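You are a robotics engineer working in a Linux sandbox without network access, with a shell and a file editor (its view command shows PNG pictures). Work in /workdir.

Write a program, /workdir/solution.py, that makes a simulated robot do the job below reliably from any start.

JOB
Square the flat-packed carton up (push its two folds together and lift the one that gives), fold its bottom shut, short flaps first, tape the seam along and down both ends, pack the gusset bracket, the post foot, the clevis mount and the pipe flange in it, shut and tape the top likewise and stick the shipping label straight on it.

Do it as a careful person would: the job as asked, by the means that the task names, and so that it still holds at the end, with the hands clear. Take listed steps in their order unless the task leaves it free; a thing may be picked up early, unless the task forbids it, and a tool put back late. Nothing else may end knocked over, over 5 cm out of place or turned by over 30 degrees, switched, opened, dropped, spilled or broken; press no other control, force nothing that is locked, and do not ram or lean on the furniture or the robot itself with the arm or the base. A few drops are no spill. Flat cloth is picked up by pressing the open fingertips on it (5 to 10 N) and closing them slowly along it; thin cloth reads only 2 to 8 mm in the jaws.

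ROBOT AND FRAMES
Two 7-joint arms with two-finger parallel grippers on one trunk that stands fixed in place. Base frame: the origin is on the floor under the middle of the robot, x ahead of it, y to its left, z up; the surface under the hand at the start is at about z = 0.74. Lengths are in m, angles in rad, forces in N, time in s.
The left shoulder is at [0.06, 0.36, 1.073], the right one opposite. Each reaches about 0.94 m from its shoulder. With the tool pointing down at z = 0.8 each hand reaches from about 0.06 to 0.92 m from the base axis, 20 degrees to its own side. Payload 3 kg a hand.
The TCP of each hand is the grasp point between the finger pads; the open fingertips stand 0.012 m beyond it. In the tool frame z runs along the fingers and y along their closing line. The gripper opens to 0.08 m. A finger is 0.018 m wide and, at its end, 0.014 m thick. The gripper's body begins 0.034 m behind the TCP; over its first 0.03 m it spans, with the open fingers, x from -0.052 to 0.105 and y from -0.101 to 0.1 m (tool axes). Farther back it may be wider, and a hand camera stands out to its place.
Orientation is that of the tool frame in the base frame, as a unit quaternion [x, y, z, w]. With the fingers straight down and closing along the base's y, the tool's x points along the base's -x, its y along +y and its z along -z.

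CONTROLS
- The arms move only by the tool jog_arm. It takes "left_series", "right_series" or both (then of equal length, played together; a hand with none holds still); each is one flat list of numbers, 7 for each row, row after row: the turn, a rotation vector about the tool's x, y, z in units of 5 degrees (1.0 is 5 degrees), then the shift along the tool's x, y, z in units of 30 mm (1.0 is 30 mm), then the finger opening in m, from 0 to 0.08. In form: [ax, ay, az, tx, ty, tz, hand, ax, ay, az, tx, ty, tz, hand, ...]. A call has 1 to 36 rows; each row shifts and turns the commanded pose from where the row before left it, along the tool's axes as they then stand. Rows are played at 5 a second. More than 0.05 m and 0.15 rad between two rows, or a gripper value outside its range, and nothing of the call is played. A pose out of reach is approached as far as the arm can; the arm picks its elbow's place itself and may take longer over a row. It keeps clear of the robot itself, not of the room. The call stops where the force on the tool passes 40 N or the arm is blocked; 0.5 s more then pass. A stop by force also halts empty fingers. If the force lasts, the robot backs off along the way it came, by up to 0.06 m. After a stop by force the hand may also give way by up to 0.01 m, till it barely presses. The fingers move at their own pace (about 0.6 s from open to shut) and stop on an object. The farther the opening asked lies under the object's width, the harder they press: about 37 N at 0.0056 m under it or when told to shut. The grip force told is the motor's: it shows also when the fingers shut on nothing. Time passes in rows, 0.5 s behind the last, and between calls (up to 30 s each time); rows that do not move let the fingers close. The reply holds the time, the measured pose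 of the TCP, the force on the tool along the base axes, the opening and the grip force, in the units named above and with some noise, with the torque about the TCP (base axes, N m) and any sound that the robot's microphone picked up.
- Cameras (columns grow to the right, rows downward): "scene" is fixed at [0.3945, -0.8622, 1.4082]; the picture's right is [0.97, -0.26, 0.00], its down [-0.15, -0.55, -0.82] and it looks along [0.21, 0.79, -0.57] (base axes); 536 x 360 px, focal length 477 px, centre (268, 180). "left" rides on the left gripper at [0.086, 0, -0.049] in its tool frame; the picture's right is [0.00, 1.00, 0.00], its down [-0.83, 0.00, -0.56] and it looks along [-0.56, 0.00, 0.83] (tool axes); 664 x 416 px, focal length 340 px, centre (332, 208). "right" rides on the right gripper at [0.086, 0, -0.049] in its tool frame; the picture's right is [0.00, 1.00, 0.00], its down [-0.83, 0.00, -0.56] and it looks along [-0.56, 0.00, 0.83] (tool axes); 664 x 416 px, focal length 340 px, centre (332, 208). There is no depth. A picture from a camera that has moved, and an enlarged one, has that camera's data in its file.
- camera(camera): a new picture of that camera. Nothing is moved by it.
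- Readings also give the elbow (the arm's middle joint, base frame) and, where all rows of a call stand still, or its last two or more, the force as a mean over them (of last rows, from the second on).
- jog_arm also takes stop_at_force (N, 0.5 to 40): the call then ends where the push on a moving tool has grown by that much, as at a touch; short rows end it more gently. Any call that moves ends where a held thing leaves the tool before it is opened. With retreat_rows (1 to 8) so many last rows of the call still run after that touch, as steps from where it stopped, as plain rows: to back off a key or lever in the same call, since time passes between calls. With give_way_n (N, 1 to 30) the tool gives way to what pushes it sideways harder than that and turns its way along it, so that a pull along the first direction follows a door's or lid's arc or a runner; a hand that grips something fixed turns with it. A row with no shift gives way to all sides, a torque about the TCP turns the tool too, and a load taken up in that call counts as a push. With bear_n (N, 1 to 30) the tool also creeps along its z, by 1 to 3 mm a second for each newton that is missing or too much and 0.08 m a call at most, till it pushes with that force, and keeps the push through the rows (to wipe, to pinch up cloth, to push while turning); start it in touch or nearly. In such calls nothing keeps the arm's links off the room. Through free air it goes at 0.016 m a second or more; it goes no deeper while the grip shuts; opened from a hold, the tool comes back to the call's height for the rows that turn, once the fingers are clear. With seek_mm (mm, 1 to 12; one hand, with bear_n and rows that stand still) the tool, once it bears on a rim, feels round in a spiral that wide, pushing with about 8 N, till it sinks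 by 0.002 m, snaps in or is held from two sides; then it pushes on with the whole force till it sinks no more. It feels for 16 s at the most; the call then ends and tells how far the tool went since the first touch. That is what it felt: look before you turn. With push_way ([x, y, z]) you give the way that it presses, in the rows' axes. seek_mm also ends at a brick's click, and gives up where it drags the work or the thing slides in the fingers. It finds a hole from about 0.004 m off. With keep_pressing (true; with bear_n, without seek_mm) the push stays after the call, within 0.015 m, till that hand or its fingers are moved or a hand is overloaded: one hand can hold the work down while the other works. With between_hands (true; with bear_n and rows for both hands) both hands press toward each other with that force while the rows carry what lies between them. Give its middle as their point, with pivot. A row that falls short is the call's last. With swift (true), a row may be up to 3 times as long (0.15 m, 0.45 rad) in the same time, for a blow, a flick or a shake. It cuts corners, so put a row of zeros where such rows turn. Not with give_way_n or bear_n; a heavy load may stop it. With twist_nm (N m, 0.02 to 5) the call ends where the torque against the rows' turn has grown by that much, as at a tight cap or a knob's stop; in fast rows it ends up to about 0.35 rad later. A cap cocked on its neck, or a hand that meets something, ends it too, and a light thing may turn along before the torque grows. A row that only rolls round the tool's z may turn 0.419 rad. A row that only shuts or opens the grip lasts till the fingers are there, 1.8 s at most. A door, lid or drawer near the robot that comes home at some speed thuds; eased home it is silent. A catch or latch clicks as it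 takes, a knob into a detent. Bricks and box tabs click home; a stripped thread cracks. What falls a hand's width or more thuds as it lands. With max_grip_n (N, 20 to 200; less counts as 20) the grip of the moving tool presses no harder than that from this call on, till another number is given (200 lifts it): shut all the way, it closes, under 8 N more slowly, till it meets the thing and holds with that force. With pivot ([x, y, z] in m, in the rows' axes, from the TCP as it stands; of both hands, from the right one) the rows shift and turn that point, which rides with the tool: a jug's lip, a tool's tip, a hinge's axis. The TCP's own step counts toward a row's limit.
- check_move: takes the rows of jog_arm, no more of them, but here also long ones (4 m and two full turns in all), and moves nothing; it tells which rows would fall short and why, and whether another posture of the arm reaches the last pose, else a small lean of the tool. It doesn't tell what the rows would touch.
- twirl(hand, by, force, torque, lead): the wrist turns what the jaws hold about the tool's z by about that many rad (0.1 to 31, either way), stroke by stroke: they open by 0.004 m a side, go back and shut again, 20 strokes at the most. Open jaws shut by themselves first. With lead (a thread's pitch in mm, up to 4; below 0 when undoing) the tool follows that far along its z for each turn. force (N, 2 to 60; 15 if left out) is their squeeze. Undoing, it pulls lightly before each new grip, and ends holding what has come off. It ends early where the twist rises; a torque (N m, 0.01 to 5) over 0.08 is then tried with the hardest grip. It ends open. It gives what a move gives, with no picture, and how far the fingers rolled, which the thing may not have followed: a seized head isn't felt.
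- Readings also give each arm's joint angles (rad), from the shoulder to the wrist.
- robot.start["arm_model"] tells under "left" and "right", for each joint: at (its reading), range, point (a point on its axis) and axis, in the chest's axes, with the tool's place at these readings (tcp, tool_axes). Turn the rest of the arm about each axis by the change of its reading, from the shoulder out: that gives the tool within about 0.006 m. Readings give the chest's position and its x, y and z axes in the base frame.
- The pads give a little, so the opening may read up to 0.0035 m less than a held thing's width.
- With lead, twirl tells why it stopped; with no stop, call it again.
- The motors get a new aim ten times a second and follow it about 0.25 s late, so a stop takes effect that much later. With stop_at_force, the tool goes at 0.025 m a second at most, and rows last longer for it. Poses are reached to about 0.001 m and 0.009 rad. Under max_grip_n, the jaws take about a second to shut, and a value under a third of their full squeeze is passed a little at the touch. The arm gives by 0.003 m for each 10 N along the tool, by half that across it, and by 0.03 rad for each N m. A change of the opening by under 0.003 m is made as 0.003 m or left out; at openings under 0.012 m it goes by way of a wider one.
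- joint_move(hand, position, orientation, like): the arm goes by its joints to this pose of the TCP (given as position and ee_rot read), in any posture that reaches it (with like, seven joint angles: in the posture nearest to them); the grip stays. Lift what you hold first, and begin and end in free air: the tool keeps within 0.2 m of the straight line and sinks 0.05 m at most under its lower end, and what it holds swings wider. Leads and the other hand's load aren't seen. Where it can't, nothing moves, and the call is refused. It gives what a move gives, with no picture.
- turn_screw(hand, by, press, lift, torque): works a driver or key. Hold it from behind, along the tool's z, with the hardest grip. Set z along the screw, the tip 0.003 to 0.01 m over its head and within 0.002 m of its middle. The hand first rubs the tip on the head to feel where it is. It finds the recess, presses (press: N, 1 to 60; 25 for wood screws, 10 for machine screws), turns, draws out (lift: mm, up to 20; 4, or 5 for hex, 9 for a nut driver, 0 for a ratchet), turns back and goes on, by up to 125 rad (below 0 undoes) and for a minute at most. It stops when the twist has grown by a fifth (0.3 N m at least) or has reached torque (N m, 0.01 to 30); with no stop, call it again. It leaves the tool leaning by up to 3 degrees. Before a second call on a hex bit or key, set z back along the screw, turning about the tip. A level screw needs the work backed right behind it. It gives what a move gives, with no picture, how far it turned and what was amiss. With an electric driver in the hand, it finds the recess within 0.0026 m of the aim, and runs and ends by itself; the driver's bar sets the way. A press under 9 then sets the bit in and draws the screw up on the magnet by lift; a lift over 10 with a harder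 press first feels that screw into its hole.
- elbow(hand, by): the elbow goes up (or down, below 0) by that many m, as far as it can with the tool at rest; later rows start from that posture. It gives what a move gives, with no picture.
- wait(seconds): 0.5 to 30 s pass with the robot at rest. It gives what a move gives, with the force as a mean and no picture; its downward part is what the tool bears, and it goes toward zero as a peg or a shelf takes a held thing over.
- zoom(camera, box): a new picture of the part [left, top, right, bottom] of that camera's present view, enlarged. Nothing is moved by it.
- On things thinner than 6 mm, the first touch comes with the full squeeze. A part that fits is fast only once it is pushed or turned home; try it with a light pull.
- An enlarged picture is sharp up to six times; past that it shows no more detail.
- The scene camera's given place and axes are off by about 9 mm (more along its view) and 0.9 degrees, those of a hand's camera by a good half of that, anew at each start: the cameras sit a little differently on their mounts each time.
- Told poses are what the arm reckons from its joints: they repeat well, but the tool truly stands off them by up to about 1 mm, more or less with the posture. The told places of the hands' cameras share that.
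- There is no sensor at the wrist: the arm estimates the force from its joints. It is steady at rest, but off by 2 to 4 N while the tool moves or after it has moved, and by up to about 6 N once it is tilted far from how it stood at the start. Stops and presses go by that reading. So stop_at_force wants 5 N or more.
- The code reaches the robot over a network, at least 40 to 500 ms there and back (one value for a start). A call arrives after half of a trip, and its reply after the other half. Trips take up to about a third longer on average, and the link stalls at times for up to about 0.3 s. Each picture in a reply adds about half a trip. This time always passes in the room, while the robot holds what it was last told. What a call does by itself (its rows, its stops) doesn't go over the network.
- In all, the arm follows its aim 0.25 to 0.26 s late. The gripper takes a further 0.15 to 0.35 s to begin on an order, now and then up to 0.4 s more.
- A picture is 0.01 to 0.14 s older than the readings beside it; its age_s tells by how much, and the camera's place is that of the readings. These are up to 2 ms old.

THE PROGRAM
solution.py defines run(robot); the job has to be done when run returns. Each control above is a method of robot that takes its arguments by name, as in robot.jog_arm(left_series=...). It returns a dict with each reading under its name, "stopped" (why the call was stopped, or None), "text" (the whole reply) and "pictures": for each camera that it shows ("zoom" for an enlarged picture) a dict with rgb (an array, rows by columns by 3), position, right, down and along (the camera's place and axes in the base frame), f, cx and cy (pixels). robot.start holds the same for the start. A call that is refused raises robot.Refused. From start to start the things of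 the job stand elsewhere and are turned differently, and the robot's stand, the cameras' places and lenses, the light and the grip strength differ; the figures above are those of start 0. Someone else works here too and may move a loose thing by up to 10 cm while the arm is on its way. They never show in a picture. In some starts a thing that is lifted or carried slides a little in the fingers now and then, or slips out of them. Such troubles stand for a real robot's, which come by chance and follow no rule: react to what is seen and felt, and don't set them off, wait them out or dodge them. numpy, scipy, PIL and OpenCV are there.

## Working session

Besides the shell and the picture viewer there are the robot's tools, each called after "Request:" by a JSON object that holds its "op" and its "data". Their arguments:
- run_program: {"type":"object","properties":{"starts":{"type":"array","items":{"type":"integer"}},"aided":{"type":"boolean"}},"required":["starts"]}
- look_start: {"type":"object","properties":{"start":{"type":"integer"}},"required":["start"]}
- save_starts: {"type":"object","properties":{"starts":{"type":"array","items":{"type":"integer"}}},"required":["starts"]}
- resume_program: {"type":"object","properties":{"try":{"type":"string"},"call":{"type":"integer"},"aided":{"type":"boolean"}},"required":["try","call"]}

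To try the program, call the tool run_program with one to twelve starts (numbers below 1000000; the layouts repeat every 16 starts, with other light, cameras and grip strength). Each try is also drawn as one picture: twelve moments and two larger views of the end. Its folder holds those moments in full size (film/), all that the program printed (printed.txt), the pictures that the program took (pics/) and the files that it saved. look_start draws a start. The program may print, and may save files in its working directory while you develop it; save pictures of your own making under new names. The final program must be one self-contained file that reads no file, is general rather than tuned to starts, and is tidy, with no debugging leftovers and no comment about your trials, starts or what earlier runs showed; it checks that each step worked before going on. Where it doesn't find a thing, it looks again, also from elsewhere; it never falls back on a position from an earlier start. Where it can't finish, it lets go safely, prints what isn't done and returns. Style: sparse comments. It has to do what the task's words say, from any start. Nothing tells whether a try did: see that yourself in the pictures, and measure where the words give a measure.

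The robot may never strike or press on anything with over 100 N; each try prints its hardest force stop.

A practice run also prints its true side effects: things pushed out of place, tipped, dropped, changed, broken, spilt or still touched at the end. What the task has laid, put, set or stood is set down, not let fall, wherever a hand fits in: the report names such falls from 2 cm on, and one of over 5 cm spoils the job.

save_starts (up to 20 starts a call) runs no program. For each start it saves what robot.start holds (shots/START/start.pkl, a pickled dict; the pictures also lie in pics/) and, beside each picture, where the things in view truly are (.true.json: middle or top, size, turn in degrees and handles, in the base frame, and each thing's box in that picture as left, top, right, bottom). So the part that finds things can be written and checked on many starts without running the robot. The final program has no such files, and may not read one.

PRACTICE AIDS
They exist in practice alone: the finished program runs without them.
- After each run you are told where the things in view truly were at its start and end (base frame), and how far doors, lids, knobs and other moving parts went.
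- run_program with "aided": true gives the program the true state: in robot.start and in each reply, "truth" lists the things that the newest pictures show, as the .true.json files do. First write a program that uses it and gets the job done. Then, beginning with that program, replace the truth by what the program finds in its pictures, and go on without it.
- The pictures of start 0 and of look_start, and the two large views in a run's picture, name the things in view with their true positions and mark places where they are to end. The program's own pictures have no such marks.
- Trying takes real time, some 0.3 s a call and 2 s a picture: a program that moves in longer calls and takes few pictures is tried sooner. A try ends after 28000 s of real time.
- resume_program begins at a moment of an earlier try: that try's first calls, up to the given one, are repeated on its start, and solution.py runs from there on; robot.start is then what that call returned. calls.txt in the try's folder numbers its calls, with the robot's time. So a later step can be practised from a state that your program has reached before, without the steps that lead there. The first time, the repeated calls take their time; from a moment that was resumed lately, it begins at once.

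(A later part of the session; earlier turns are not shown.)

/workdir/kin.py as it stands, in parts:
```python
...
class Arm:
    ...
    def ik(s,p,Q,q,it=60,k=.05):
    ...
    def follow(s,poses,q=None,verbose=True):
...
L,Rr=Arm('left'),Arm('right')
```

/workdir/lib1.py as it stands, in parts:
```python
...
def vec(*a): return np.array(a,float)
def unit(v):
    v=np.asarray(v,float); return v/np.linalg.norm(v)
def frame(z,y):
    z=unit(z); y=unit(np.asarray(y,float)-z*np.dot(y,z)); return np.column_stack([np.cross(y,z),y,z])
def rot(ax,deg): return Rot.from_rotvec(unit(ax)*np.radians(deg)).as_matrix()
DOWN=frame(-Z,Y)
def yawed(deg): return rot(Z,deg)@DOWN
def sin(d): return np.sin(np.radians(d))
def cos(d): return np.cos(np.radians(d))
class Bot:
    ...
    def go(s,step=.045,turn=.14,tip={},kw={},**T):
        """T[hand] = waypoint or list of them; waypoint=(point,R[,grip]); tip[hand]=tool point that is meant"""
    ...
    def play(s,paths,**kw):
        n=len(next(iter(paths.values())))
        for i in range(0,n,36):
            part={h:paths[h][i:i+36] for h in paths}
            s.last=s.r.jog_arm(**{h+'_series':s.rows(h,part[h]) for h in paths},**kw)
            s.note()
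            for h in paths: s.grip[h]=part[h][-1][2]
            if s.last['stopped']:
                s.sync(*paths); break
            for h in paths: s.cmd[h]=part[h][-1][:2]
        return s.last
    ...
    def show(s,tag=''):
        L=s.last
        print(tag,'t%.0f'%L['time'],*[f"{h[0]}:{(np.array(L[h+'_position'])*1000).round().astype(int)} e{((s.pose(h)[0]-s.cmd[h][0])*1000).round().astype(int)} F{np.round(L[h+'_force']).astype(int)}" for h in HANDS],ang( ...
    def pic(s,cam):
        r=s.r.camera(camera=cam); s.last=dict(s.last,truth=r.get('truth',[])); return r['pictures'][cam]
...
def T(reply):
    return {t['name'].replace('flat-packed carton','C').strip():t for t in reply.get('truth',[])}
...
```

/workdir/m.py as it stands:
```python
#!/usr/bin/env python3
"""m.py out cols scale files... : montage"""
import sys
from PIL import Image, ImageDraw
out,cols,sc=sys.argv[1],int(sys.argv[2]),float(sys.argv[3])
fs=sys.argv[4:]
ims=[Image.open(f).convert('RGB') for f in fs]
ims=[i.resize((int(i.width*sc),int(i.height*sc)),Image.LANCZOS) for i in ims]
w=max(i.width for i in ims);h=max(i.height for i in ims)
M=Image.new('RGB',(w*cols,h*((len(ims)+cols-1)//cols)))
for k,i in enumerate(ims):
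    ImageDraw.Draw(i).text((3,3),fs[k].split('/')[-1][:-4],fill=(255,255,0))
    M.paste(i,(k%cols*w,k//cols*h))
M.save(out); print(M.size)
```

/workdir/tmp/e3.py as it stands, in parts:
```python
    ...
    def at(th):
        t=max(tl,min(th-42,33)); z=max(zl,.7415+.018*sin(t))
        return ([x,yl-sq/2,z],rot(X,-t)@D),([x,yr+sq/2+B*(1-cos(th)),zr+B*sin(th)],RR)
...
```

View /workdir/tmp/a.png

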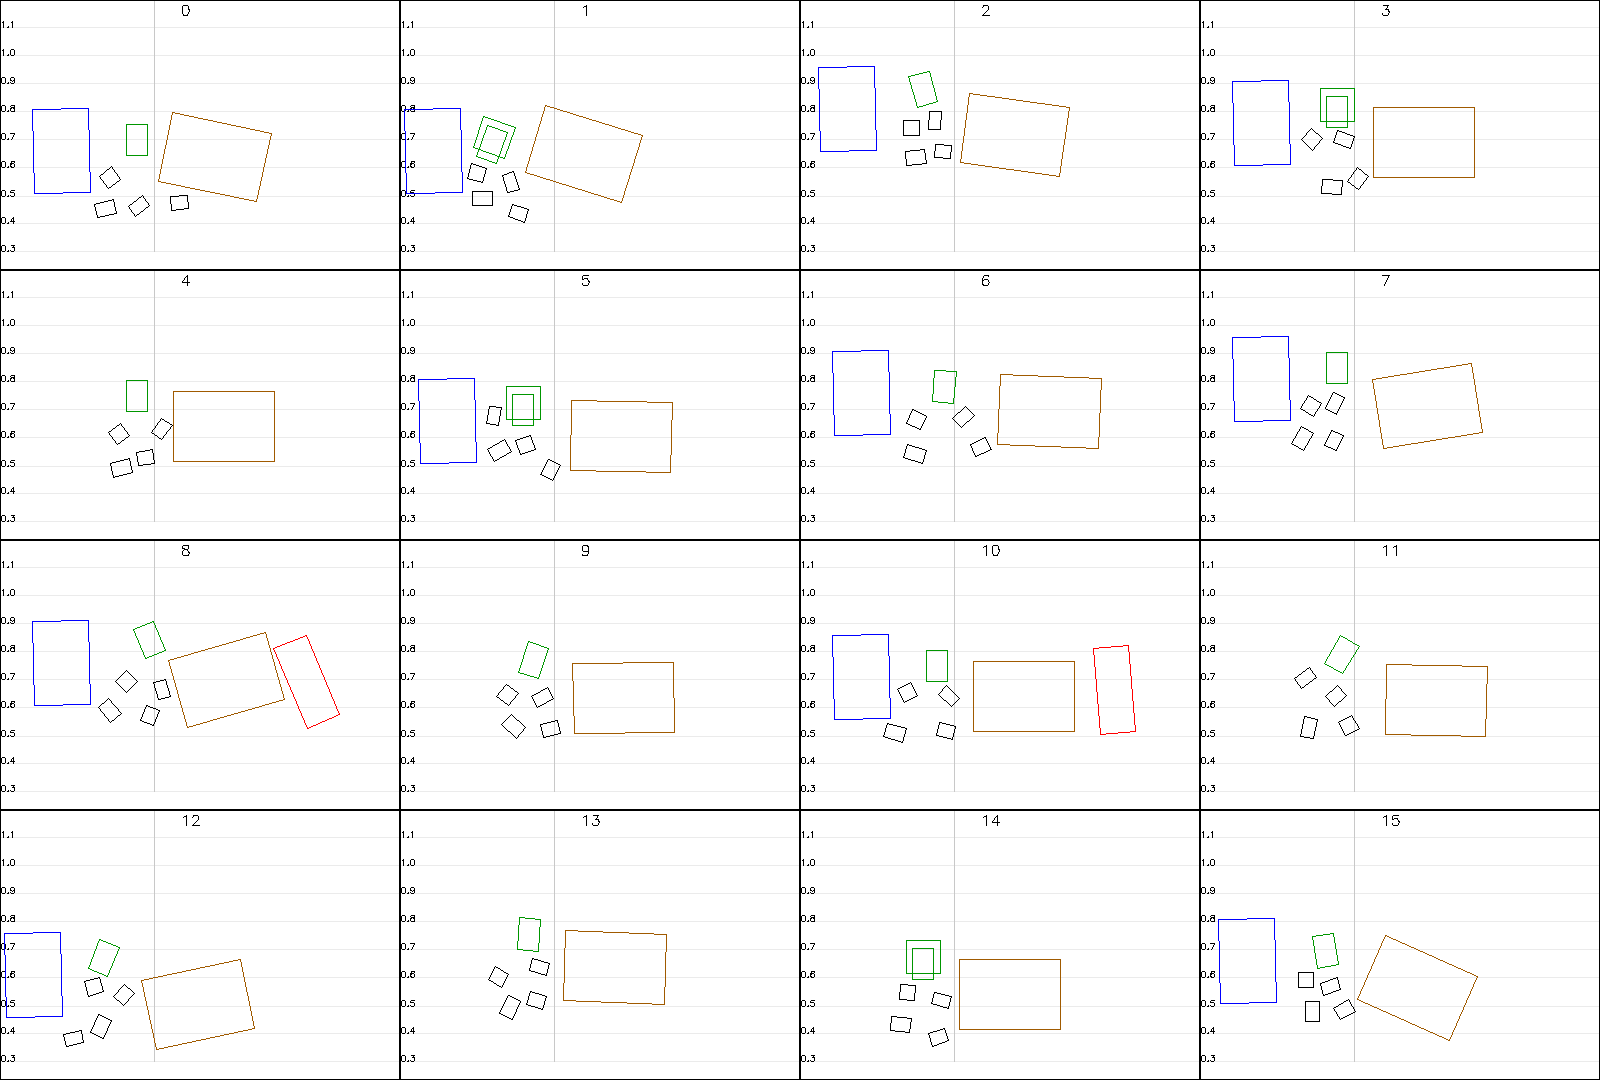

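```bash
cd /workdir; cat > tmp/k1.py <<'EOF'
import sys; sys.path.insert(0,'/workdir')
from kin import *
from lib1 import *
print(L.rng.round(2).tolist())
def reach(arm,R,y,z):
    q=arm.at.copy(); best=None
    q=arm.follow([([.45,y,z],R)],verbose=False)
    for x in np.arange(.45,1.1,.02):
        q,e=arm.ik(vec(x,y,z),R,q,it=30)
        if e<.002: best=x
    return best
for z in (.8,.92,1.0):
    print(z,[(y,round(reach(L,DOWN,y,z) or 0,2)) for y in (0,-.1,-.2,-.3)],[(y,round(reach(Rr,DOWN,y,z) or 0,2)) for y in (0,-.1,-.2,-.3)])
print('tilt30',[(y,round(reach(L,rot(X,-30)@DOWN,y,.92) or 0,2)) for y in (0,-.1,-.2,-.3)])
# pinch for stand-up
for xe,y in ((.385,-.25),(.535,-.33),(.62,-.35)):
  for az in (0,30,50):
    for sg in (1,-1):
        R=rot(Z,az)@rot(Y,25)@frame(X,sg*Z)
        print('xe',xe,'az',az,'sg',sg,end=' ')
        q=Rr.follow([([.5,-.3,1.0],yawed(-90*sg*-1 if False else 0)),(vec(xe,y,.95),R)],verbose=False)
        Rr.follow([(vec(xe,y,.83),R)],q)
EOF
python tmp/k1.py
```

```text
[[-2.86, 2.86], [-1.73, 1.73], [-2.86, 2.86], [0.1, 3.04], [-2.86, 2.86], [-0.58, 3.12], [-3.65, 2.08]]
0.8 [(0, np.float64(0.77)), (-0.1, np.float64(0.71)), (-0.2, np.float64(0.63)), (-0.3, np.float64(0.51))] [(0, np.float64(0.77)), (-0.1, np.float64(0.81)), (-0.2, np.float64(0.85)), (-0.3, np.float64(0.85))]
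0.92 [(0, np.float64(0.77)), (-0.1, np.float64(0.71)), (-0.2, np.float64(0.63)), (-0.3, np.float64(0.51))] [(0, np.float64(0.77)), (-0.1, np.float64(0.81)), (-0.2, np.float64(0.85)), (-0.3, np.float64(0.85))]
1.0 [(0, np.float64(0.77)), (-0.1, np.float64(0.71)), (-0.2, np.float64(0.61)), (-0.3, np.float64(0.49))] [(0, np.float64(0.77)), (-0.1, np.float64(0.81)), (-0.2, np.float64(0.83)), (-0.3, np.float64(0.85))]
tilt30 [(0, np.float64(0.81)), (-0.1, np.float64(0.77)), (-0.2, np.float64(0.71)), (-0.3, np.float64(0.63))]
xe 0.385 az 0 sg 1 [ 0.38 -0.25  0.83] q [ 1.2   0.78 -0.2   3.04  0.66 -0.58  2.08] err 0.435/0.435 margin 0.00 elb [ 0.18 -0.11  1.24] wr [ 0.14 -0.28  0.89]
xe 0.385 az 0 sg -1 [ 0.38 -0.25  0.83] q [ 0.31  0.1   0.23  3.02 -2.59  1.13  1.54] err 0.000/0.019 margin 0.02 elb [ 0.16 -0.31  1.38] wr [ 0.23 -0.25  1.  ]
xe 0.385 az 30 sg 1 [ 0.38 -0.25  0.83] q [ 0.05  0.09  0.13  3.04  2.79  1.12 -1.58] err 0.001/0.033 margin 0.00 elb [ 0.17 -0.34  1.38] wr [ 0.26 -0.33  1.  ]
xe 0.385 az 30 sg -1 [ 0.38 -0.25  0.83] q [-1.27  1.35  0.65  3.04 -0.46 -0.58 -3.04] err 0.300/0.300 margin 0.00 elb [ 0.2  -0.65  1.08] wr [ 0.17 -0.3   0.9 ]
xe 0.385 az 50 sg 1 [ 0.38 -0.25  0.83] q [ 0.25  0.13 -0.25  2.96  2.25  1.13 -1.5 ] err 0.000/0.000 margin 0.07 elb [ 0.18 -0.35  1.38] wr [ 0.28 -0.36  1.  ]
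xe 0.385 az 50 sg -1 [ 0.38 -0.25  0.83] q [-1.46  1.24  0.72  3.04 -0.63 -0.58 -3.02] err 0.047/0.047 margin 0.00 elb [ 0.15 -0.67  1.12] wr [ 0.19 -0.34  0.91]
xe 0.535 az 0 sg 1 [ 0.54 -0.33  0.83] q [-0.42  0.3   0.45  2.68  2.86  0.95 -1.73] err 0.151/0.151 margin 0.00 elb [ 0.22 -0.39  1.35] wr [ 0.38 -0.35  0.99]
xe 0.535 az 0 sg -1 [ 0.54 -0.33  0.83] q [ 0.14  0.27 -0.05  2.66 -2.86  0.93  1.56] err 0.074/0.074 margin 0.00 elb [ 0.22 -0.34  1.36] wr [ 0.38 -0.33  1.  ]
xe 0.535 az 30 sg 1 [ 0.54 -0.33  0.83] q [ 0.06  0.3  -0.15  2.62  2.44  0.98 -1.37] err 0.000/0.000 margin 0.42 elb [ 0.23 -0.36  1.35] wr [ 0.4  -0.39  1.  ]
xe 0.535 az 30 sg -1 [ 0.54 -0.33  0.83] q [-2.86 -0.68  2.72  2.73 -0.8  -0.58 -1.68] err 0.457/0.457 margin 0.00 elb [ 0.32 -0.32  1.27] wr [ 0.31 -0.42  0.89]
xe 0.535 az 50 sg 1 [ 0.54 -0.33  0.83] q [-0.02  0.35 -0.17  2.53  1.96  1.07 -1.28] err 0.000/0.000 margin 0.50 elb [ 0.24 -0.38  1.34] wr [ 0.42 -0.43  0.99]
xe 0.535 az 50 sg -1 [ 0.54 -0.33  0.83] q [-1.51  1.34  0.87  2.37 -1.79 -0.21 -1.71] err 0.000/0.000 margin 0.37 elb [ 0.14 -0.68  1.09] wr [ 0.38 -0.49  0.84]
xe 0.62 az 0 sg 1 [ 0.62 -0.35  0.83] q [ 0.6   0.48 -0.53  2.39  2.86  0.79 -1.32] err 0.112/0.112 margin 0.00 elb [ 0.26 -0.28  1.32] wr [ 0.47 -0.33  0.99]
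xe 0.62 az 0 sg -1 [ 0.62 -0.35  0.83] q [-0.55  0.47  0.52  2.39 -2.86  0.8   1.3 ] err 0.092/0.092 margin 0.00 elb [ 0.26 -0.43  1.32] wr [ 0.47 -0.37  0.99]
xe 0.62 az 30 sg 1 [ 0.62 -0.35  0.83] q [ 0.01  0.43 -0.11  2.36  2.37  0.89 -1.26] err 0.000/0.000 margin 0.49 elb [ 0.27 -0.37  1.33] wr [ 0.47 -0.4   0.99]
xe 0.62 az 30 sg -1 [ 0.62 -0.35  0.83] q [-1.57  1.69  1.13  2.15 -2.65  0.19 -0.79] err 0.000/0.000 margin 0.04 elb [ 0.14 -0.67  1.  ] wr [ 0.47 -0.51  0.86]
xe 0.62 az 50 sg 1 [ 0.62 -0.35  0.83] q [-0.12  0.49 -0.08  2.27  1.89  1.01 -1.15] err 0.000/0.000 margin 0.77 elb [ 0.28 -0.39  1.31] wr [ 0.49 -0.44  0.99]
xe 0.62 az 50 sg -1 [ 0.62 -0.35  0.83] q [ 1.63 -1.53 -2.1   2.3  -1.06  0.03 -2.43] err 0.000/0.000 margin 0.20 elb [ 0.15 -0.67  1.04] wr [ 0.43 -0.47  0.87]
```

```bash
cd /workdir; cat > tmp/k2.py <<'EOF'
import sys; sys.path.insert(0,'/workdir')
from kin import *
from lib1 import *
for xe,y in ((.385,-.2),(.535,-.28),(.62,-.3)):
  for p in (35,45,55):
    for sg in (90,-90):
        R=rot(Y,-(90-p))@yawed(sg)
        print('xe',xe,'pitch',p,'sg',sg,end=' ')
        q=Rr.follow([([.5,-.3,1.0],yawed(sg)),(vec(xe+.05,y,.95),yawed(sg))],verbose=False)
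        Rr.follow([(vec(xe,y,.85),R)],q)
EOF
python tmp/k2.py | cut -c1-125
```

```text
xe 0.385 pitch 35 sg 90 [ 0.38 -0.2   0.85] q [-0.98 -1.17  2.06  3.04  0.01 -0.58 -0.04] err 0.089/0.089 margin 0.00 elb [-0
xe 0.385 pitch 35 sg -90 [ 0.38 -0.2   0.85] q [-1.63 -0.6   2.64  3.04  0.64 -0.58  2.08] err 0.237/0.237 margin 0.00 elb [ 
xe 0.385 pitch 45 sg 90 [ 0.38 -0.2   0.85] q [-1.09 -0.91  1.92  3.04 -0.18 -0.58 -0.23] err 0.061/0.061 margin 0.00 elb [ 0
xe 0.385 pitch 45 sg -90 [ 0.38 -0.2   0.85] q [-1.61 -0.47  2.51  3.04  0.51 -0.58  2.08] err 0.122/0.122 margin 0.00 elb [ 
xe 0.385 pitch 55 sg 90 [ 0.38 -0.2   0.85] q [-1.14 -0.74  1.73  3.03 -0.53 -0.58 -0.22] err 0.010/0.010 margin 0.00 elb [ 0
xe 0.385 pitch 55 sg -90 [ 0.38 -0.2   0.85] q [-1.51 -0.32  2.31  3.04  0.41 -0.57  2.05] err 0.006/0.006 margin 0.00 elb [ 
xe 0.535 pitch 35 sg 90 [ 0.54 -0.28  0.85] q [-0.29  0.22  0.45  2.57 -2.83  0.62  1.32] err 0.000/0.000 margin 0.04 elb [ 0
xe 0.535 pitch 35 sg -90 [ 0.54 -0.28  0.85] q [ 0.54  0.53 -0.23  2.81  0.23 -0.58  1.76] err 0.279/0.279 margin 0.00 elb [ 
xe 0.535 pitch 45 sg 90 [ 0.54 -0.28  0.85] q [ 1.14  0.68 -0.94  2.76 -0.23 -0.58 -0.82] err 0.127/0.127 margin 0.00 elb [ 0
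xe 0.535 pitch 45 sg -90 [ 0.54 -0.28  0.85] q [ 0.46  0.44 -0.18  2.76  0.21 -0.58  1.69] err 0.125/0.125 margin 0.00 elb [ 
xe 0.535 pitch 55 sg 90 [ 0.54 -0.28  0.85] q [ 1.12  0.56 -1.02  2.69 -0.55 -0.57 -0.68] err 0.000/0.000 margin 0.01 elb [ 0
xe 0.535 pitch 55 sg -90 [ 0.54 -0.28  0.85] q [ 0.47  0.34 -0.21  2.73  0.2  -0.52  1.66] err 0.000/0.000 margin 0.06 elb [ 
xe 0.62 pitch 35 sg 90 [ 0.62 -0.3   0.85] q [ 0.72  0.7  -0.59  2.54 -0.02 -0.58 -1.12] err 0.185/0.185 margin 0.00 elb [ 0.
xe 0.62 pitch 35 sg -90 [ 0.62 -0.3   0.85] q [ 0.07  0.6   0.13  2.53  0.21 -0.58  1.49] err 0.204/0.204 margin 0.00 elb [ 0
xe 0.62 pitch 45 sg 90 [ 0.62 -0.3   0.85] q [ 0.66  0.6  -0.57  2.5  -0.16 -0.58 -1.11] err 0.046/0.046 margin 0.00 elb [ 0.
xe 0.62 pitch 45 sg -90 [ 0.62 -0.3   0.85] q [ 0.03  0.53  0.17  2.49  0.29 -0.58  1.41] err 0.056/0.056 margin 0.00 elb [ 0
xe 0.62 pitch 55 sg 90 [ 0.62 -0.3   0.85] q [ 0.56  0.48 -0.51  2.47 -0.35 -0.39 -1.04] err 0.000/0.000 margin 0.19 elb [ 0.
xe 0.62 pitch 55 sg -90 [ 0.62 -0.3   0.85] q [ 0.09  0.44  0.12  2.46  0.42 -0.4   1.32] err 0.000/0.000 margin 0.18 elb [ 0
```

```bash
cd /workdir
cat > lib2.py <<'EOF'
A,B=.21,.15
TOP=.74
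def look(b,*cams):
    t={}
    for c in cams:
        b.pic(c); t.update(T(b.last))
    return t
def brief(t):
    s=''
    if 'C' in t: s+=f"C{t['C']['centre']} y{t['C']['yaw']:.0f} t{t['C']['tilt']} "
    for n in sorted(t):
        if 'now' in t[n]: s+=''.join(w[0] if w not in('bottom',) else 'B' for w in n.split()[1:3])+f":{t[n]['now']:.0f} "
    return s
def open_up(b,O,psi,O2,psi2):
    tip={'left':(-.009,0,.012),'right':(.009,0,.012)}; D=yawed(-90)
    def at(th,O,psi,sq=.012,up=0):
        M=rot(Z,psi); t=max(11,min(th-42,33)); z=max(.744,.7415+.018*sin(t)); o=vec(O[0],O[1],up)
        return (o+M@vec(0,-sq/2,z),M@rot(X,-t)@D,.05),(o+M@vec(0,-.359+sq/2+B*(1-cos(th)),.7493+B*sin(th)),M@rot(X,18)@D,.05)
    def run(K,**k):
        P=[at(*a) for a in K]; b.go(left=[p[0] for p in P],right=[p[1] for p in P],tip=tip,**k)
    run([(0,O,psi,-.016,.15),(0,O,psi,-.016,.02)])
    run([(0,O,psi,-.016,0)],step=.008)
    run([(0,O,psi)],step=.005)
    run([(t,O,psi) for t in range(4,49,4)],step=.012); b.show('open')
    O=np.array(O);O2=np.array(O2)
    run([(48,O+(O2-O)*k,psi+(psi2-psi)*k) for k in np.linspace(0,1,13)[1:]],step=.02); b.show('turned')
    run([(t,O2,psi2) for t in list(range(52,81,4))+list(range(76,50,-6))],step=.012); b.show('back')
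    M=rot(Z,psi2)
    b.go(right=(b.cmd['right'][0]+M@vec(0,-.075,-.01),None),step=.012)
    b.go(left=[(b.cmd['left'][0]+M@vec(0,.03,.02),None),(b.cmd['left'][0]+M@vec(0,.06,.2),None),((.5,.2,1.05),DOWN,.08)],right=[(b.cmd['right'][0]+M@vec(0,-.01,.03),None),(b.cmd['right'][0]+vec(-.05,0,.15),None),((.55,-.42,1.05),DOWN,.08)])
def stand(b,centre,e2,C,th):
    """centre: middle of the upper bottom flap, e2: tube axis"""
    az=np.degrees(np.arctan2(e2[1],e2[0])); e1=np.cross(e2,Z)
    R=rot(Z,az-90)@rot(X,62)@DOWN; off=-.04
    p=centre-e2*.0175+e1*off+Z*.012
    b.go(right=[(p-e2*.08+Z*.12,R,.07),(p-e2*.06+Z*.005,R)]); b.show('pre')
    b.go(right=(p-Z*.005,R),step=.02); b.go(right=[(p,R,.035),(p,R,0),(p,R,0)]); b.show('pinch'); print(b.last['right_opening'])
    q=vec(C[0]-B*cos(th)/2+off,C[1]-B*sin(th)/2,TOP+.25-.02)
    b.go(right=[(p+Z*.08,R),(p+Z*.17,rot(Z,az-90)@rot(X,35)@DOWN),(q+Z*.04,DOWN)],step=.025,turn=.1); b.show('hang'); b.pic('scene')
    b.go(right=(q-Z*.015,DOWN),step=.006,kw=dict(stop_at_force=6)); b.show('down')
    b.go(right=[(None,None,.05)]*3); b.go(right=[(b.cmd['right'][0]+Z*.08,None,.08)])
EOF
cat > tmp/e4.py <<'EOF'
def run(robot):
    b=Bot(robot); look(b,'scene')
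    open_up(b,(.64,-.07),0,(.54,-.173),50)
    t=look(b,'scene','right'); print(brief(t))
    f=t['C back bottom flap']; e2=vec(*f['pivot'])-f['centre']; e2[2]=0
    stand(b,vec(*f['centre']),unit(e2),(.6,-.18),36)
    t=look(b,'scene','right'); print(brief(t))
    for n in t:
        if 'bottom' in n: print(n,t[n]['centre'],t[n]['pivot'],t[n]['axis'])
EOF
cat lib1.py lib2.py tmp/e4.py > solution.py
```

```text
(no output)
```

Request:
{"op": "run_program", "data": {"starts": [10], "aided": true}}

```text
start 10: the program ran to its end; ended at 37 s after 21 calls; force stops 5, the hardest at 40 N; side effects: none; picture: runs/015_start10/film.png
truly, at the start (base frame, m): flat-packed carton middle [0.64, -0.175, 0.742], turned -90.0 degrees; gusset bracket middle [0.517, 0.029, 0.759], turned -105.0 degrees; flat-packed carton inside top [0.595, -0.175, 0.818], turned -90.0 degrees; post foot middle [0.511, 0.21, 0.759], turned -106.0 degrees; clevis mount middle [0.642, 0.018, 0.759], turned -134.0 degrees; pipe flange middle [0.655, 0.166, 0.758], turned 30.0 degrees; shipping label middle [0.75, 0.06, 0.815], turned -90.0 degrees; flat-packed carton back wall middle [0.64, -0.325, 0.751], turned to 178.0 degrees (shut 90.0, open 0.0); flat-packed carton back bottom flap middle [0.551, -0.325, 0.751], turned to 0.0 degrees (shut 90.0, open 0.0); flat-packed carton back top flap middle [0.729, -0.325, 0.751], turned to 0.0 degrees (shut 90.0, open 0.0); flat-packed carton front bottom flap middle [0.551, -0.175, 0.742], turned to 0.0 degrees (shut 90.0, open 0.0); flat-packed carton left wall middle [0.64, -0.145, 0.748], turned to 2.0 degrees (shut 90.0, open 0.0); flat-packed carton left bottom flap middle [0.555, -0.145, 0.748], turned to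 0.0 degrees (shut 90.0, open 0.0); small crate middle [0.71, 0.33, 0.777], turned 1.0 degrees; flat-packed carton front top flap middle [0.729, -0.175, 0.742], turned to 0.0 degrees (shut 90.0, open 0.0); red tape gun middle [0.664, -0.573, 0.769], turned 5.0 degrees
truly, at the end (base frame, m): flat-packed carton middle [0.644, -0.214, 0.742], turned -66.0 degrees; gusset bracket middle [0.517, 0.029, 0.759], turned -105.0 degrees; flat-packed carton inside top [0.603, -0.233, 0.818], turned -66.0 degrees; post foot middle [0.511, 0.21, 0.759], turned -106.0 degrees; clevis mount middle [0.642, 0.018, 0.759], turned -134.0 degrees; pipe flange middle [0.655, 0.166, 0.758], turned 30.0 degrees; shipping label middle [0.75, 0.06, 0.815], turned -90.0 degrees; flat-packed carton left bottom flap middle [0.553, -0.218, 0.767], turned to 0.0 degrees (shut 90.0, open 0.0); flat-packed carton front bottom flap middle [0.563, -0.25, 0.742], turned to 0.1 degrees (shut 90.0, open 0.0); flat-packed carton left wall middle [0.63, -0.184, 0.767], turned to 16.3 degrees (shut 90.0, open 0.0); flat-packed carton back bottom flap middle [0.621, -0.382, 0.788], turned to 0.0 degrees (shut 90.0, open 0.0); flat-packed carton back wall middle [0.702, -0.346, 0.788], turned to 163.7 degrees (shut 90.0, open 0.0); flat-packed carton left top flap middle [0.708, -0.149, 0.767], turned to 0.0 degrees (shut 90.0, open 0.0); flat-packed carton right bottom flap middle [0.638, -0.411, 0.763], turned to -0.1 degrees (shut 90.0, open 0.0); small crate middle [0.71, 0.33, 0.777], turned 1.0 degrees; flat-packed carton front top flap middle [0.725, -0.178, 0.742], turned to 0.1 degrees (shut 90.0, open 0.0)
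truly, parts that move: flat-packed carton back wall turns from 90 (shut) to 0 (open) degrees: 178 at the start, 126 to 178 on the way, 163.7 at the end; flat-packed carton back bottom flap turns from 90 (shut) to 0 (open) degrees: 0 at the start, 0 to 0 on the way, 0 at the end; flat-packed carton back top flap turns from 90 (shut) to 0 (open) degrees: 0 at the start, 0 to 0 on the way, 0 at the end; flat-packed carton front bottom flap turns from 90 (shut) to 0 (open) degrees: 0 at the start, 0 to 0.1 on the way, 0.1 at the end; flat-packed carton left wall turns from 90 (shut) to 0 (open) degrees: 2 at the start, 2 to 54 on the way, 16.3 at the end; flat-packed carton left bottom flap turns from 90 (shut) to 0 (open) degrees: 0 at the start, 0 to 0 on the way, 0 at the end; flat-packed carton front top flap turns from 90 (shut) to 0 (open) degrees: 0 at the start, 0 to 0.1 on the way, 0.1 at the end; flat-packed carton left top flap turns from 90 (shut) to 0 (open) degrees: 0 at the start, 0 to 0 on the way, 0 at the end
open t10 l:[641 -62 754] e[ 1  3 -1] F[ 0  5 -2] r:[ 640 -388  870] e[ 0 -3  1] F[-2 -7  5] C[0.641, -0.18, 0.742] y-90 t0 bw:128 lw:52 
   > stopped in row 6 (left hand): the force on the tool passed its limit at 40 N (the readings are from after the 
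turned t12 l:[607 -95 754] e[0 0 0] F[-2  1  0] r:[ 697 -409  871] e[0 0 0] F[ 2 -4  2] C[0.639, -0.207, 0.742] y-74 t0 bw:128 lw:52 
   > stopped in row 3 (left hand): the force on the tool passed its limit at 40 N (the readings are from after the 
back t13 l:[ 596 -104  755] e[0 0 0] F[-1  3  0] r:[ 710 -406  874] e[0 0 0] F[ 0 -5  0] C[0.638, -0.214, 0.742] y-69 t0 bw:126 lw:54 
C[0.644, -0.214, 0.742] y-66 t0 bB:0 bt:0 bw:164 fB:0 lB:0 lw:16 rB:-0 
   > stopped in row 15 (right hand): the force on the tool passed its limit at 40 N (the readings are from after th
pre t23 l:[ 500  200 1049] e[ 0  0 -1] F[-1 -2  0] r:[ 533 -374  808] e[0 0 0] F[ 0 -1  0] C[0.644, -0.214, 0.742] y-66 t0 bw:164 lw:16 
   > stopped in row 3 (right hand): the force on the tool passed its limit at 40 N (the readings are from after the
   > stopped in row 2 (right hand): the force on the tool passed its limit at 40 N (the readings are from after the
pinch t26 l:[ 499  200 1048] e[-1  0 -2] F[-1 -2  0] r:[ 551 -369  807] e[0 0 0] F[-2 -3  1] C[0.644, -0.214, 0.742] y-66 t0 bw:164 lw:16 
0.0553
hang t31 l:[ 500  200 1048] e[-1  0 -2] F[-1 -2  0] r:[ 499 -225 1010] e[-1 -1  0] F[ 0 -1 -2] C[0.644, -0.214, 0.742] y-66 t0 bw:164 lw:16 
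down t34 l:[ 499  200 1048] e[-1  0 -2] F[-1 -2  0] r:[ 498 -225  955] e[-1 -1  0] F[ 0 -1  0] C[0.644, -0.214, 0.742] y-66 t0 bw:164 lw:16 
C[0.644, -0.214, 0.742] y-66 t0 bB:0 bw:164 fB:0 ft:0 lB:0 lt:0 lw:16 rB:-0 
C left bottom flap [0.553, -0.218, 0.767] [0.588, -0.203, 0.767] [0.39, -0.88, 0.28]
C front bottom flap [0.563, -0.25, 0.742] [0.598, -0.235, 0.742] [-0.41, 0.91, 0.0]
C back bottom flap [0.621, -0.382, 0.788] [0.656, -0.367, 0.788] [0.41, -0.91, 0.0]
C right bottom flap [0.638, -0.411, 0.763] [0.673, -0.396, 0.763] [-0.39, 0.88, -0.28]
```

```bash
cd /workdir; ls runs/015_start10/film; python m.py tmp/a.png 2 1 runs/015_start10/film/*0[34]*.png; cat runs/015_start10/calls.txt | head -12
```

```text
00_0s.png
01_0s.png
02_5s.png
03_12s.png
04_19s.png
05_19s.png
06_24s.png
07_31s.png
08_31s.png
09_37s.png
10_37s.png
11_37s.png
(1280, 400)
1 0.1 s camera
2 4.1 s jog_arm
3 5.5 s jog_arm
4 6.8 s jog_arm
5 9.9 s jog_arm
6 11.6 s jog_arm
7 12.9 s jog_arm
8 15.0 s jog_arm
9 18.7 s jog_arm
10 18.9 s camera
11 19.2 s camera
12 23.3 s jog_arm
```

View /workdir/runs/015_start10/film.png

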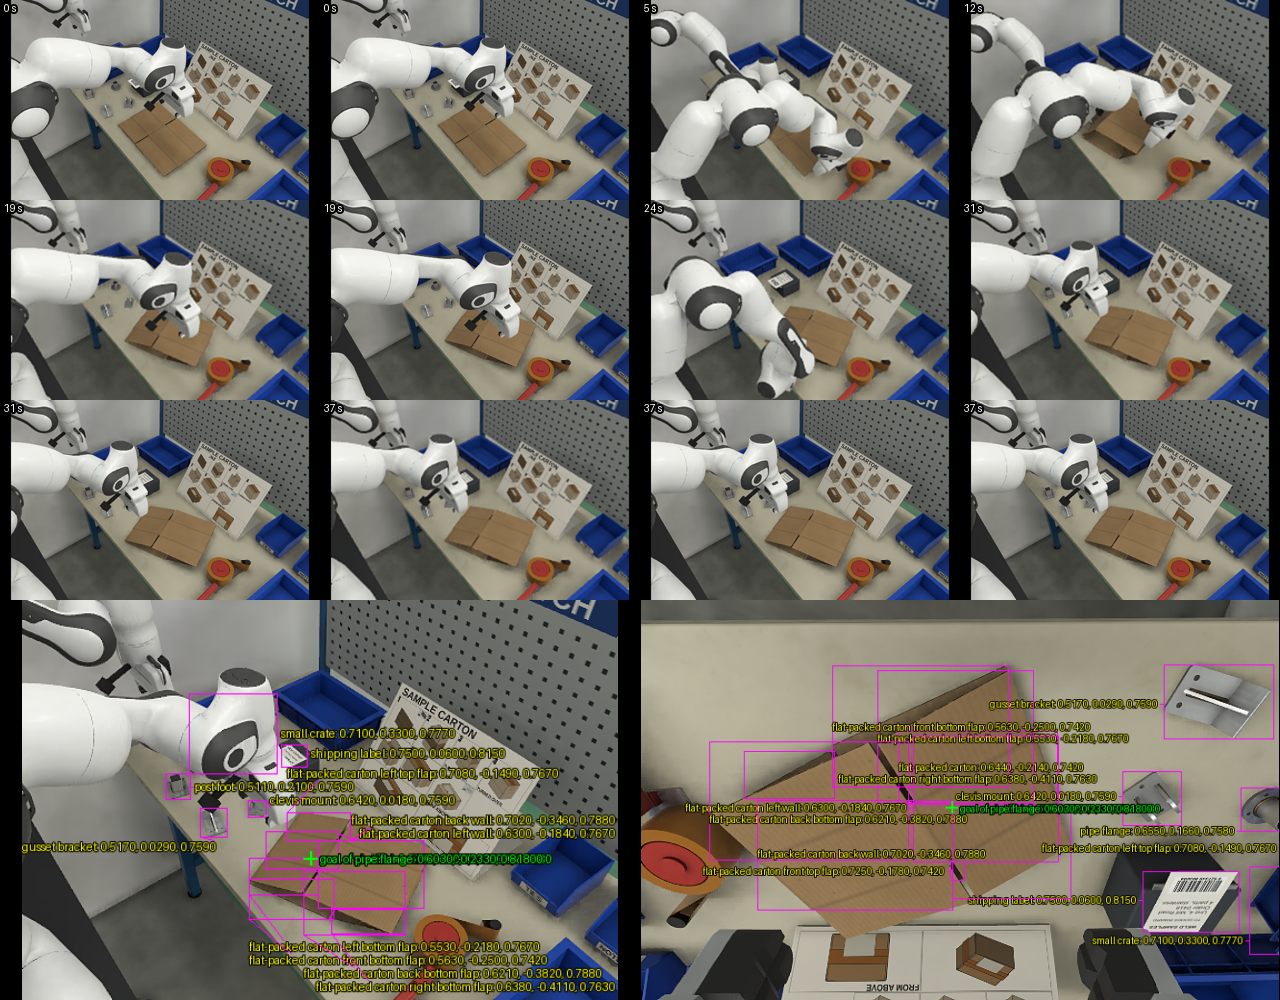

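```bash
cd /workdir; python - <<'EOF'
s=open('lib2.py').read()
s=s.replace("run([(t,O,psi) for t in range(4,49,4)],step=.012)","run([(t,O,psi,.012,max(0,t-32)*.0004) for t in range(4,49,4)],step=.012)")
s=s.replace("psi+(psi2-psi)*k) for","psi+(psi2-psi)*k,.012,.0064) for")
s=s.replace("run([(t,O2,psi2) for t in list(range(52,81,4))+list(range(76,50,-6))]","run([(t,O2,psi2,.012,.003) for t in list(range(52,85,4))+list(range(78,50,-6))]")
open('lib2.py','w').write(s)
EOF
cat lib1.py lib2.py tmp/e4.py > solution.py
```

```text
(no output)
```

Request:
{"op": "run_program", "data": {"starts": [10], "aided": true}}

```text
start 10: the program ran to its end; ended at 39 s after 21 calls; force stops 1, the hardest at 55 N; side effects: none; picture: runs/016_start10/film.png
truly, at the start (base frame, m): flat-packed carton middle [0.64, -0.175, 0.742], turned -90.0 degrees; gusset bracket middle [0.517, 0.029, 0.759], turned -105.0 degrees; flat-packed carton inside top [0.595, -0.175, 0.818], turned -90.0 degrees; post foot middle [0.511, 0.21, 0.759], turned -106.0 degrees; clevis mount middle [0.642, 0.018, 0.759], turned -134.0 degrees; pipe flange middle [0.655, 0.166, 0.758], turned 30.0 degrees; shipping label middle [0.75, 0.06, 0.815], turned -90.0 degrees; flat-packed carton back wall middle [0.64, -0.325, 0.751], turned to 178.0 degrees (shut 90.0, open 0.0); flat-packed carton back bottom flap middle [0.551, -0.325, 0.751], turned to 0.0 degrees (shut 90.0, open 0.0); flat-packed carton back top flap middle [0.729, -0.325, 0.751], turned to 0.0 degrees (shut 90.0, open 0.0); flat-packed carton front bottom flap middle [0.551, -0.175, 0.742], turned to 0.0 degrees (shut 90.0, open 0.0); flat-packed carton left wall middle [0.64, -0.145, 0.748], turned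 to 2.0 degrees (shut 90.0, open 0.0); flat-packed carton left bottom flap middle [0.555, -0.145, 0.748], turned to 0.0 degrees (shut 90.0, open 0.0); small crate middle [0.71, 0.33, 0.777], turned 1.0 degrees; flat-packed carton front top flap middle [0.729, -0.175, 0.742], turned to 0.0 degrees (shut 90.0, open 0.0); red tape gun middle [0.664, -0.573, 0.769], turned 5.0 degrees
truly, at the end (base frame, m): flat-packed carton middle [0.616, -0.206, 0.742], turned -49.0 degrees; gusset bracket middle [0.517, 0.029, 0.759], turned -105.0 degrees; flat-packed carton inside top [0.583, -0.236, 0.818], turned -49.0 degrees; post foot middle [0.511, 0.21, 0.759], turned -106.0 degrees; clevis mount middle [0.674, 0.069, 0.759], turned -132.0 degrees; pipe flange middle [0.655, 0.166, 0.758], turned 30.0 degrees; shipping label middle [0.75, 0.06, 0.815], turned -90.0 degrees; flat-packed carton left wall middle [0.596, -0.183, 0.754], turned to 6.1 degrees (shut 90.0, open 0.0); flat-packed carton left bottom flap middle [0.532, -0.239, 0.753], turned to 0.1 degrees (shut 90.0, open 0.0); flat-packed carton front bottom flap middle [0.549, -0.265, 0.742], turned to 0.1 degrees (shut 90.0, open 0.0); flat-packed carton left top flap middle [0.66, -0.127, 0.753], turned to 0.1 degrees (shut 90.0, open 0.0); flat-packed carton front top flap middle [0.683, -0.148, 0.742], turned to 0.3 degrees (shut 90.0, open 0.0); flat-packed carton back wall middle [0.714, -0.318, 0.761], turned to 173.9 degrees (shut 90.0, open 0.0); flat-packed carton back bottom flap middle [0.648, -0.377, 0.761], turned to 0.5 degrees (shut 90.0, open 0.0); flat-packed carton back top flap middle [0.781, -0.26, 0.761], turned to 0.0 degrees (shut 90.0, open 0.0); flat-packed carton right bottom flap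 middle [0.671, -0.397, 0.75], turned to -0.0 degrees (shut 90.0, open 0.0)
truly, parts that move: flat-packed carton back wall turns from 90 (shut) to 0 (open) degrees: 178 at the start, 124.3 to 178 on the way, 173.9 at the end; flat-packed carton back bottom flap turns from 90 (shut) to 0 (open) degrees: 0 at the start, 0 to 0.5 on the way, 0.5 at the end; flat-packed carton back top flap turns from 90 (shut) to 0 (open) degrees: 0 at the start, 0 to 0 on the way, 0 at the end; flat-packed carton front bottom flap turns from 90 (shut) to 0 (open) degrees: 0 at the start, 0 to 0.1 on the way, 0.1 at the end; flat-packed carton left wall turns from 90 (shut) to 0 (open) degrees: 2 at the start, 2 to 55.7 on the way, 6.1 at the end; flat-packed carton left bottom flap turns from 90 (shut) to 0 (open) degrees: 0 at the start, 0 to 0.1 on the way, 0.1 at the end; flat-packed carton front top flap turns from 90 (shut) to 0 (open) degrees: 0 at the start, 0 to 0.6 on the way, 0.3 at the end; flat-packed carton left top flap turns from 90 (shut) to 0 (open) degrees: 0 at the start, 0 to 0.1 on the way, 0.1 at the end
open t10 l:[640 -63 760] e[ 0  2 -1] F[ 0  3 -2] r:[ 639 -387  876] e[-1 -1  0] F[-1 -6  2] C[0.64, -0.181, 0.746] y-90 t1 bw:126 lw:54 
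turned t13 l:[ 536 -170  762] e[0 0 0] F[-1  2 -1] r:[ 782 -376  877] e[0 0 1] F[-1 -4  1] C[0.627, -0.244, 0.746] y-40 t1 bw:124 lw:56 
back t18 l:[ 536 -170  758] e[1 0 0] F[0 0 0] r:[ 772 -368  882] e[-1  0  0] F[-1  0  1] C[0.627, -0.244, 0.742] y-40 t0 bw:148 lw:32 
   > right hand out of reach, approached as far as the arm can: row 6 (row 6: the arm is stretched; short by 0.012 
   > right hand out of reach, approached as far as the arm can: row 1 (row 1: the arm is stretched; short by 0.027 
C[0.627, -0.244, 0.742] y-40 t0 bB:-0 bt:-0 bw:148 fB:0 ft:1 lB:0 lt:0 lw:32 rB:-0 
   > stopped in row 11 (right hand): the force on the tool passed its limit at 55 N (the readings are from after th
pre t24 l:[ 511 -147  776] e[  11 -347 -274] F[ 0 -1  1] r:[ 788 -418  796] e[0 0 0] F[ 2 -1  1] C[0.613, -0.21, 0.743] y-44 t1 bw:178 lw:2 
pinch t29 l:[ 511 -147  775] e[  11 -347 -275] F[ 0 -2  0] r:[ 626 -384  833] e[ 1 -1 -3] F[-2 -4 -1] C[0.616, -0.206, 0.742] y-49 t0 bw:174 lw:6 
0.0
   > right hand out of reach, approached as far as the arm can: row 19 (row 19: the arm would meet the other arm; s
hang t33 l:[ 511 -147  775] e[  11 -347 -275] F[ 0 -1  1] r:[ 507 -236 1006] e[  8 -12  -4] F[-1 -3  0] C[0.616, -0.206, 0.742] y-49 t0 bw:174 lw:6 
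   > right hand out of reach, approached as far as the arm can: row 1 (row 1: the arm would meet the other arm; sho
down t34 l:[ 511 -147  775] e[  11 -347 -275] F[ 0 -1  1] r:[ 507 -236 1003] e[  8 -12  48] F[-2 -2  2] C[0.616, -0.206, 0.742] y-49 t0 bw:174 lw:6 
C[0.616, -0.206, 0.742] y-49 t0 bB:0 bt:0 bw:174 fB:0 ft:0 lB:0 lt:0 lw:6 rB:-0 
C left bottom flap [0.532, -0.239, 0.753] [0.561, -0.214, 0.754] [0.66, -0.75, 0.11]
C front bottom flap [0.549, -0.265, 0.742] [0.578, -0.24, 0.742] [-0.66, 0.75, 0.0]
C back bottom flap [0.648, -0.377, 0.761] [0.676, -0.352, 0.761] [0.66, -0.75, 0.0]
C right bottom flap [0.671, -0.397, 0.75] [0.699, -0.372, 0.75] [-0.66, 0.75, -0.11]
```

```bash
cd /workdir; python - <<'EOF'
s=open('lib1.py').read()
s=s.replace("""            if s.last['stopped']:
""","""            if 'out of reach' in s.last['text']: print('REACH',s.last['stopped'],s.last['text'][:400]); s.last['stopped']=s.last['stopped'] or 'reach'
            if s.last['stopped']:
""")
open('lib1.py','w').write(s)
s=open('lib2.py').read()
a=s.index("    run([(t,O2,psi2,.012,.003)"); e=s.index("def stand")
s=s[:a]+"""    run([(t,O2,psi2,.012,.003) for t in list(range(52,85,4))+list(range(78,35,-6))+[32]],step=.012); b.show('back')
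    M=rot(Z,psi2); l=b.cmd['left'][0]; r=b.cmd['right'][0]
    b.go(left=[(l+M@vec(0,.02,.01),None),(l+M@vec(0,.04,.15),M@D),((.45,.2,1.05),DOWN,.08)],right=[(r+M@vec(0,-.02,.01),None),(r+vec(0,0,.12),M@D),((.55,-.42,1.05),DOWN,.08)])
"""+s[e:]
open('lib2.py','w').write(s)
EOF
sed -i 's/(.54,-.173),50/(.425,-.165),50/' tmp/e4.py; cat lib1.py lib2.py tmp/e4.py > solution.py
```

```text
(no output)
```

Request:
{"op": "run_program", "data": {"starts": [10], "aided": true}}

```text
start 10: the program ran to its end; ended at 41 s after 20 calls; force stops 0; side effects: none; picture: runs/017_start10/film.png
truly, at the start (base frame, m): flat-packed carton middle [0.64, -0.175, 0.742], turned -90.0 degrees; gusset bracket middle [0.517, 0.029, 0.759], turned -105.0 degrees; flat-packed carton inside top [0.595, -0.175, 0.818], turned -90.0 degrees; post foot middle [0.511, 0.21, 0.759], turned -106.0 degrees; clevis mount middle [0.642, 0.018, 0.759], turned -134.0 degrees; pipe flange middle [0.655, 0.166, 0.758], turned 30.0 degrees; shipping label middle [0.75, 0.06, 0.815], turned -90.0 degrees; flat-packed carton back wall middle [0.64, -0.325, 0.751], turned to 178.0 degrees (shut 90.0, open 0.0); flat-packed carton back bottom flap middle [0.551, -0.325, 0.751], turned to 0.0 degrees (shut 90.0, open 0.0); flat-packed carton back top flap middle [0.729, -0.325, 0.751], turned to 0.0 degrees (shut 90.0, open 0.0); flat-packed carton front bottom flap middle [0.551, -0.175, 0.742], turned to 0.0 degrees (shut 90.0, open 0.0); flat-packed carton left wall middle [0.64, -0.145, 0.748], turned to 2.0 degrees (shut 90.0, open 0.0); flat-packed carton left bottom flap middle [0.555, -0.145, 0.748], turned to 0.0 degrees (shut 90.0, open 0.0); small crate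 middle [0.71, 0.33, 0.777], turned 1.0 degrees; flat-packed carton front top flap middle [0.729, -0.175, 0.742], turned to 0.0 degrees (shut 90.0, open 0.0); red tape gun middle [0.664, -0.573, 0.769], turned 5.0 degrees
truly, at the end (base frame, m): flat-packed carton middle [0.421, -0.321, 0.866], turned 0.0 degrees; gusset bracket middle [0.517, 0.029, 0.759], turned -105.0 degrees; flat-packed carton inside top [0.421, -0.244, 0.911], turned 0.0 degrees; post foot middle [0.511, 0.21, 0.759], turned -106.0 degrees; clevis mount middle [0.642, 0.018, 0.759], turned -134.0 degrees; pipe flange middle [0.655, 0.166, 0.758], turned 30.0 degrees; shipping label middle [0.75, 0.06, 0.815], turned -90.0 degrees; flat-packed carton back bottom flap middle [0.539, -0.223, 0.955], turned to -1.6 degrees (shut 90.0, open 0.0); flat-packed carton right bottom flap middle [0.586, -0.274, 0.951], turned to -0.0 degrees (shut 90.0, open 0.0); flat-packed carton front bottom flap middle [0.421, -0.321, 0.955], turned to 0.0 degrees (shut 90.0, open 0.0); flat-packed carton left bottom flap middle [0.374, -0.27, 0.951], turned to 0.0 degrees (shut 90.0, open 0.0); flat-packed carton back wall middle [0.539, -0.224, 0.866], turned to 141.5 degrees (shut 90.0, open 0.0); flat-packed carton right wall middle [0.586, -0.274, 0.866], turned to 38.5 degrees (shut 90.0, open 0.0); flat-packed carton left wall middle [0.374, -0.27, 0.866], turned to 38.5 degrees (shut 90.0, open 0.0); flat-packed carton back top flap middle [0.539, -0.224, 0.778], turned to -0.4 degrees (shut 90.0, open 0.0); flat-packed carton right top flap middle [0.586, -0.273, 0.782], turned to 1.2 degrees (shut 90.0, open 0.0)
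truly, parts that move: flat-packed carton back wall turns from 90 (shut) to 0 (open) degrees: 178 at the start, 124.6 to 178 on the way, 141.5 at the end; flat-packed carton back bottom flap turns from 90 (shut) to 0 (open) degrees: 0 at the start, -12.3 to 0 on the way, -1.6 at the end; flat-packed carton back top flap turns from 90 (shut) to 0 (open) degrees: 0 at the start, -0.5 to 0 on the way, -0.4 at the end; flat-packed carton front bottom flap turns from 90 (shut) to 0 (open) degrees: 0 at the start, 0 to 0 on the way, 0 at the end; flat-packed carton left wall turns from 90 (shut) to 0 (open) degrees: 2 at the start, 2 to 55.4 on the way, 38.5 at the end; flat-packed carton left bottom flap turns from 90 (shut) to 0 (open) degrees: 0 at the start, 0 to 0 on the way, 0 at the end; flat-packed carton front top flap turns from 90 (shut) to 0 (open) degrees: 0 at the start, 0 to 2.4 on the way, 1.4 at the end; flat-packed carton left top flap turns from 90 (shut) to 0 (open) degrees: 0 at the start, -1.5 to 0 on the way, -1.3 at the end
open t10 l:[640 -63 760] e[ 0  2 -1] F[ 0  3 -1] r:[ 640 -387  876] e[ 0 -2  0] F[-2 -5  2] C[0.64, -0.18, 0.746] y-90 t1 bw:126 lw:54 
turned t13 l:[ 421 -161  761] e[0 1 0] F[-1  2 -1] r:[ 667 -368  876] e[0 0 0] F[-1 -3  2] C[0.511, -0.235, 0.746] y-40 t1 bw:125 lw:55 
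back t19 l:[ 421 -162  759] e[0 0 1] F[-3  3  2] r:[ 689 -387  844] e[ 1 -2  3] F[ 2 -4  4] C[0.508, -0.235, 0.742] y-40 t0 bw:143 lw:37 
C[0.508, -0.235, 0.742] y-40 t0 bB:0 bt:0 bw:147 fB:0 lB:0 lt:0 lw:33 rB:-0 
pre t27 l:[ 450  199 1051] e[ 1 -1  1] F[-1 -1  0] r:[ 465 -416  844] e[-1  0  1] F[-2 -5  1] C[0.508, -0.235, 0.742] y-40 t0 bw:147 lw:33 
pinch t30 l:[ 451  199 1051] e[ 1 -1  1] F[ 0 -2  0] r:[ 505 -370  839] e[0 1 1] F[-2 -5  0] C[0.487, -0.228, 0.769] y-41 t14 bB:-12 bw:169 ft:2 lt:-2 lw:11 
0.0032
hang t35 l:[ 451  199 1051] e[ 1 -1  1] F[ 0 -1  0] r:[ 499 -224 1010] e[0 1 0] F[-3 -2  0] C[0.427, -0.323, 0.892] y0 t86 bB:-4 bw:138 ft:1 lt:-1 lw:42 
   > stopped in row 8 (right hand): the force on the tool changed by as much as was asked; the commanded pose now l
down t38 l:[ 451  199 1051] e[ 1 -1  1] F[ 0 -1  0] r:[ 500 -223  977] e[0 0 0] F[-2 -2  3] C[0.421, -0.321, 0.866] y0 t90 bw:142 lw:38 rt:1 rw:38 
C[0.421, -0.321, 0.866] y0 t90 bB:-2 bt:-0 bw:142 fB:0 lB:0 lw:38 rB:-0 rt:1 rw:38 
C back bottom flap [0.539, -0.223, 0.955] [0.539, -0.224, 0.917] [1.0, 0.0, 0.0]
C right bottom flap [0.586, -0.274, 0.951] [0.586, -0.274, 0.913] [-0.78, -0.62, 0.0]
C front bottom flap [0.421, -0.321, 0.955] [0.421, -0.321, 0.917] [-1.0, 0.0, 0.0]
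C left bottom flap [0.374, -0.27, 0.951] [0.374, -0.27, 0.913] [0.78, 0.62, 0.0]
```

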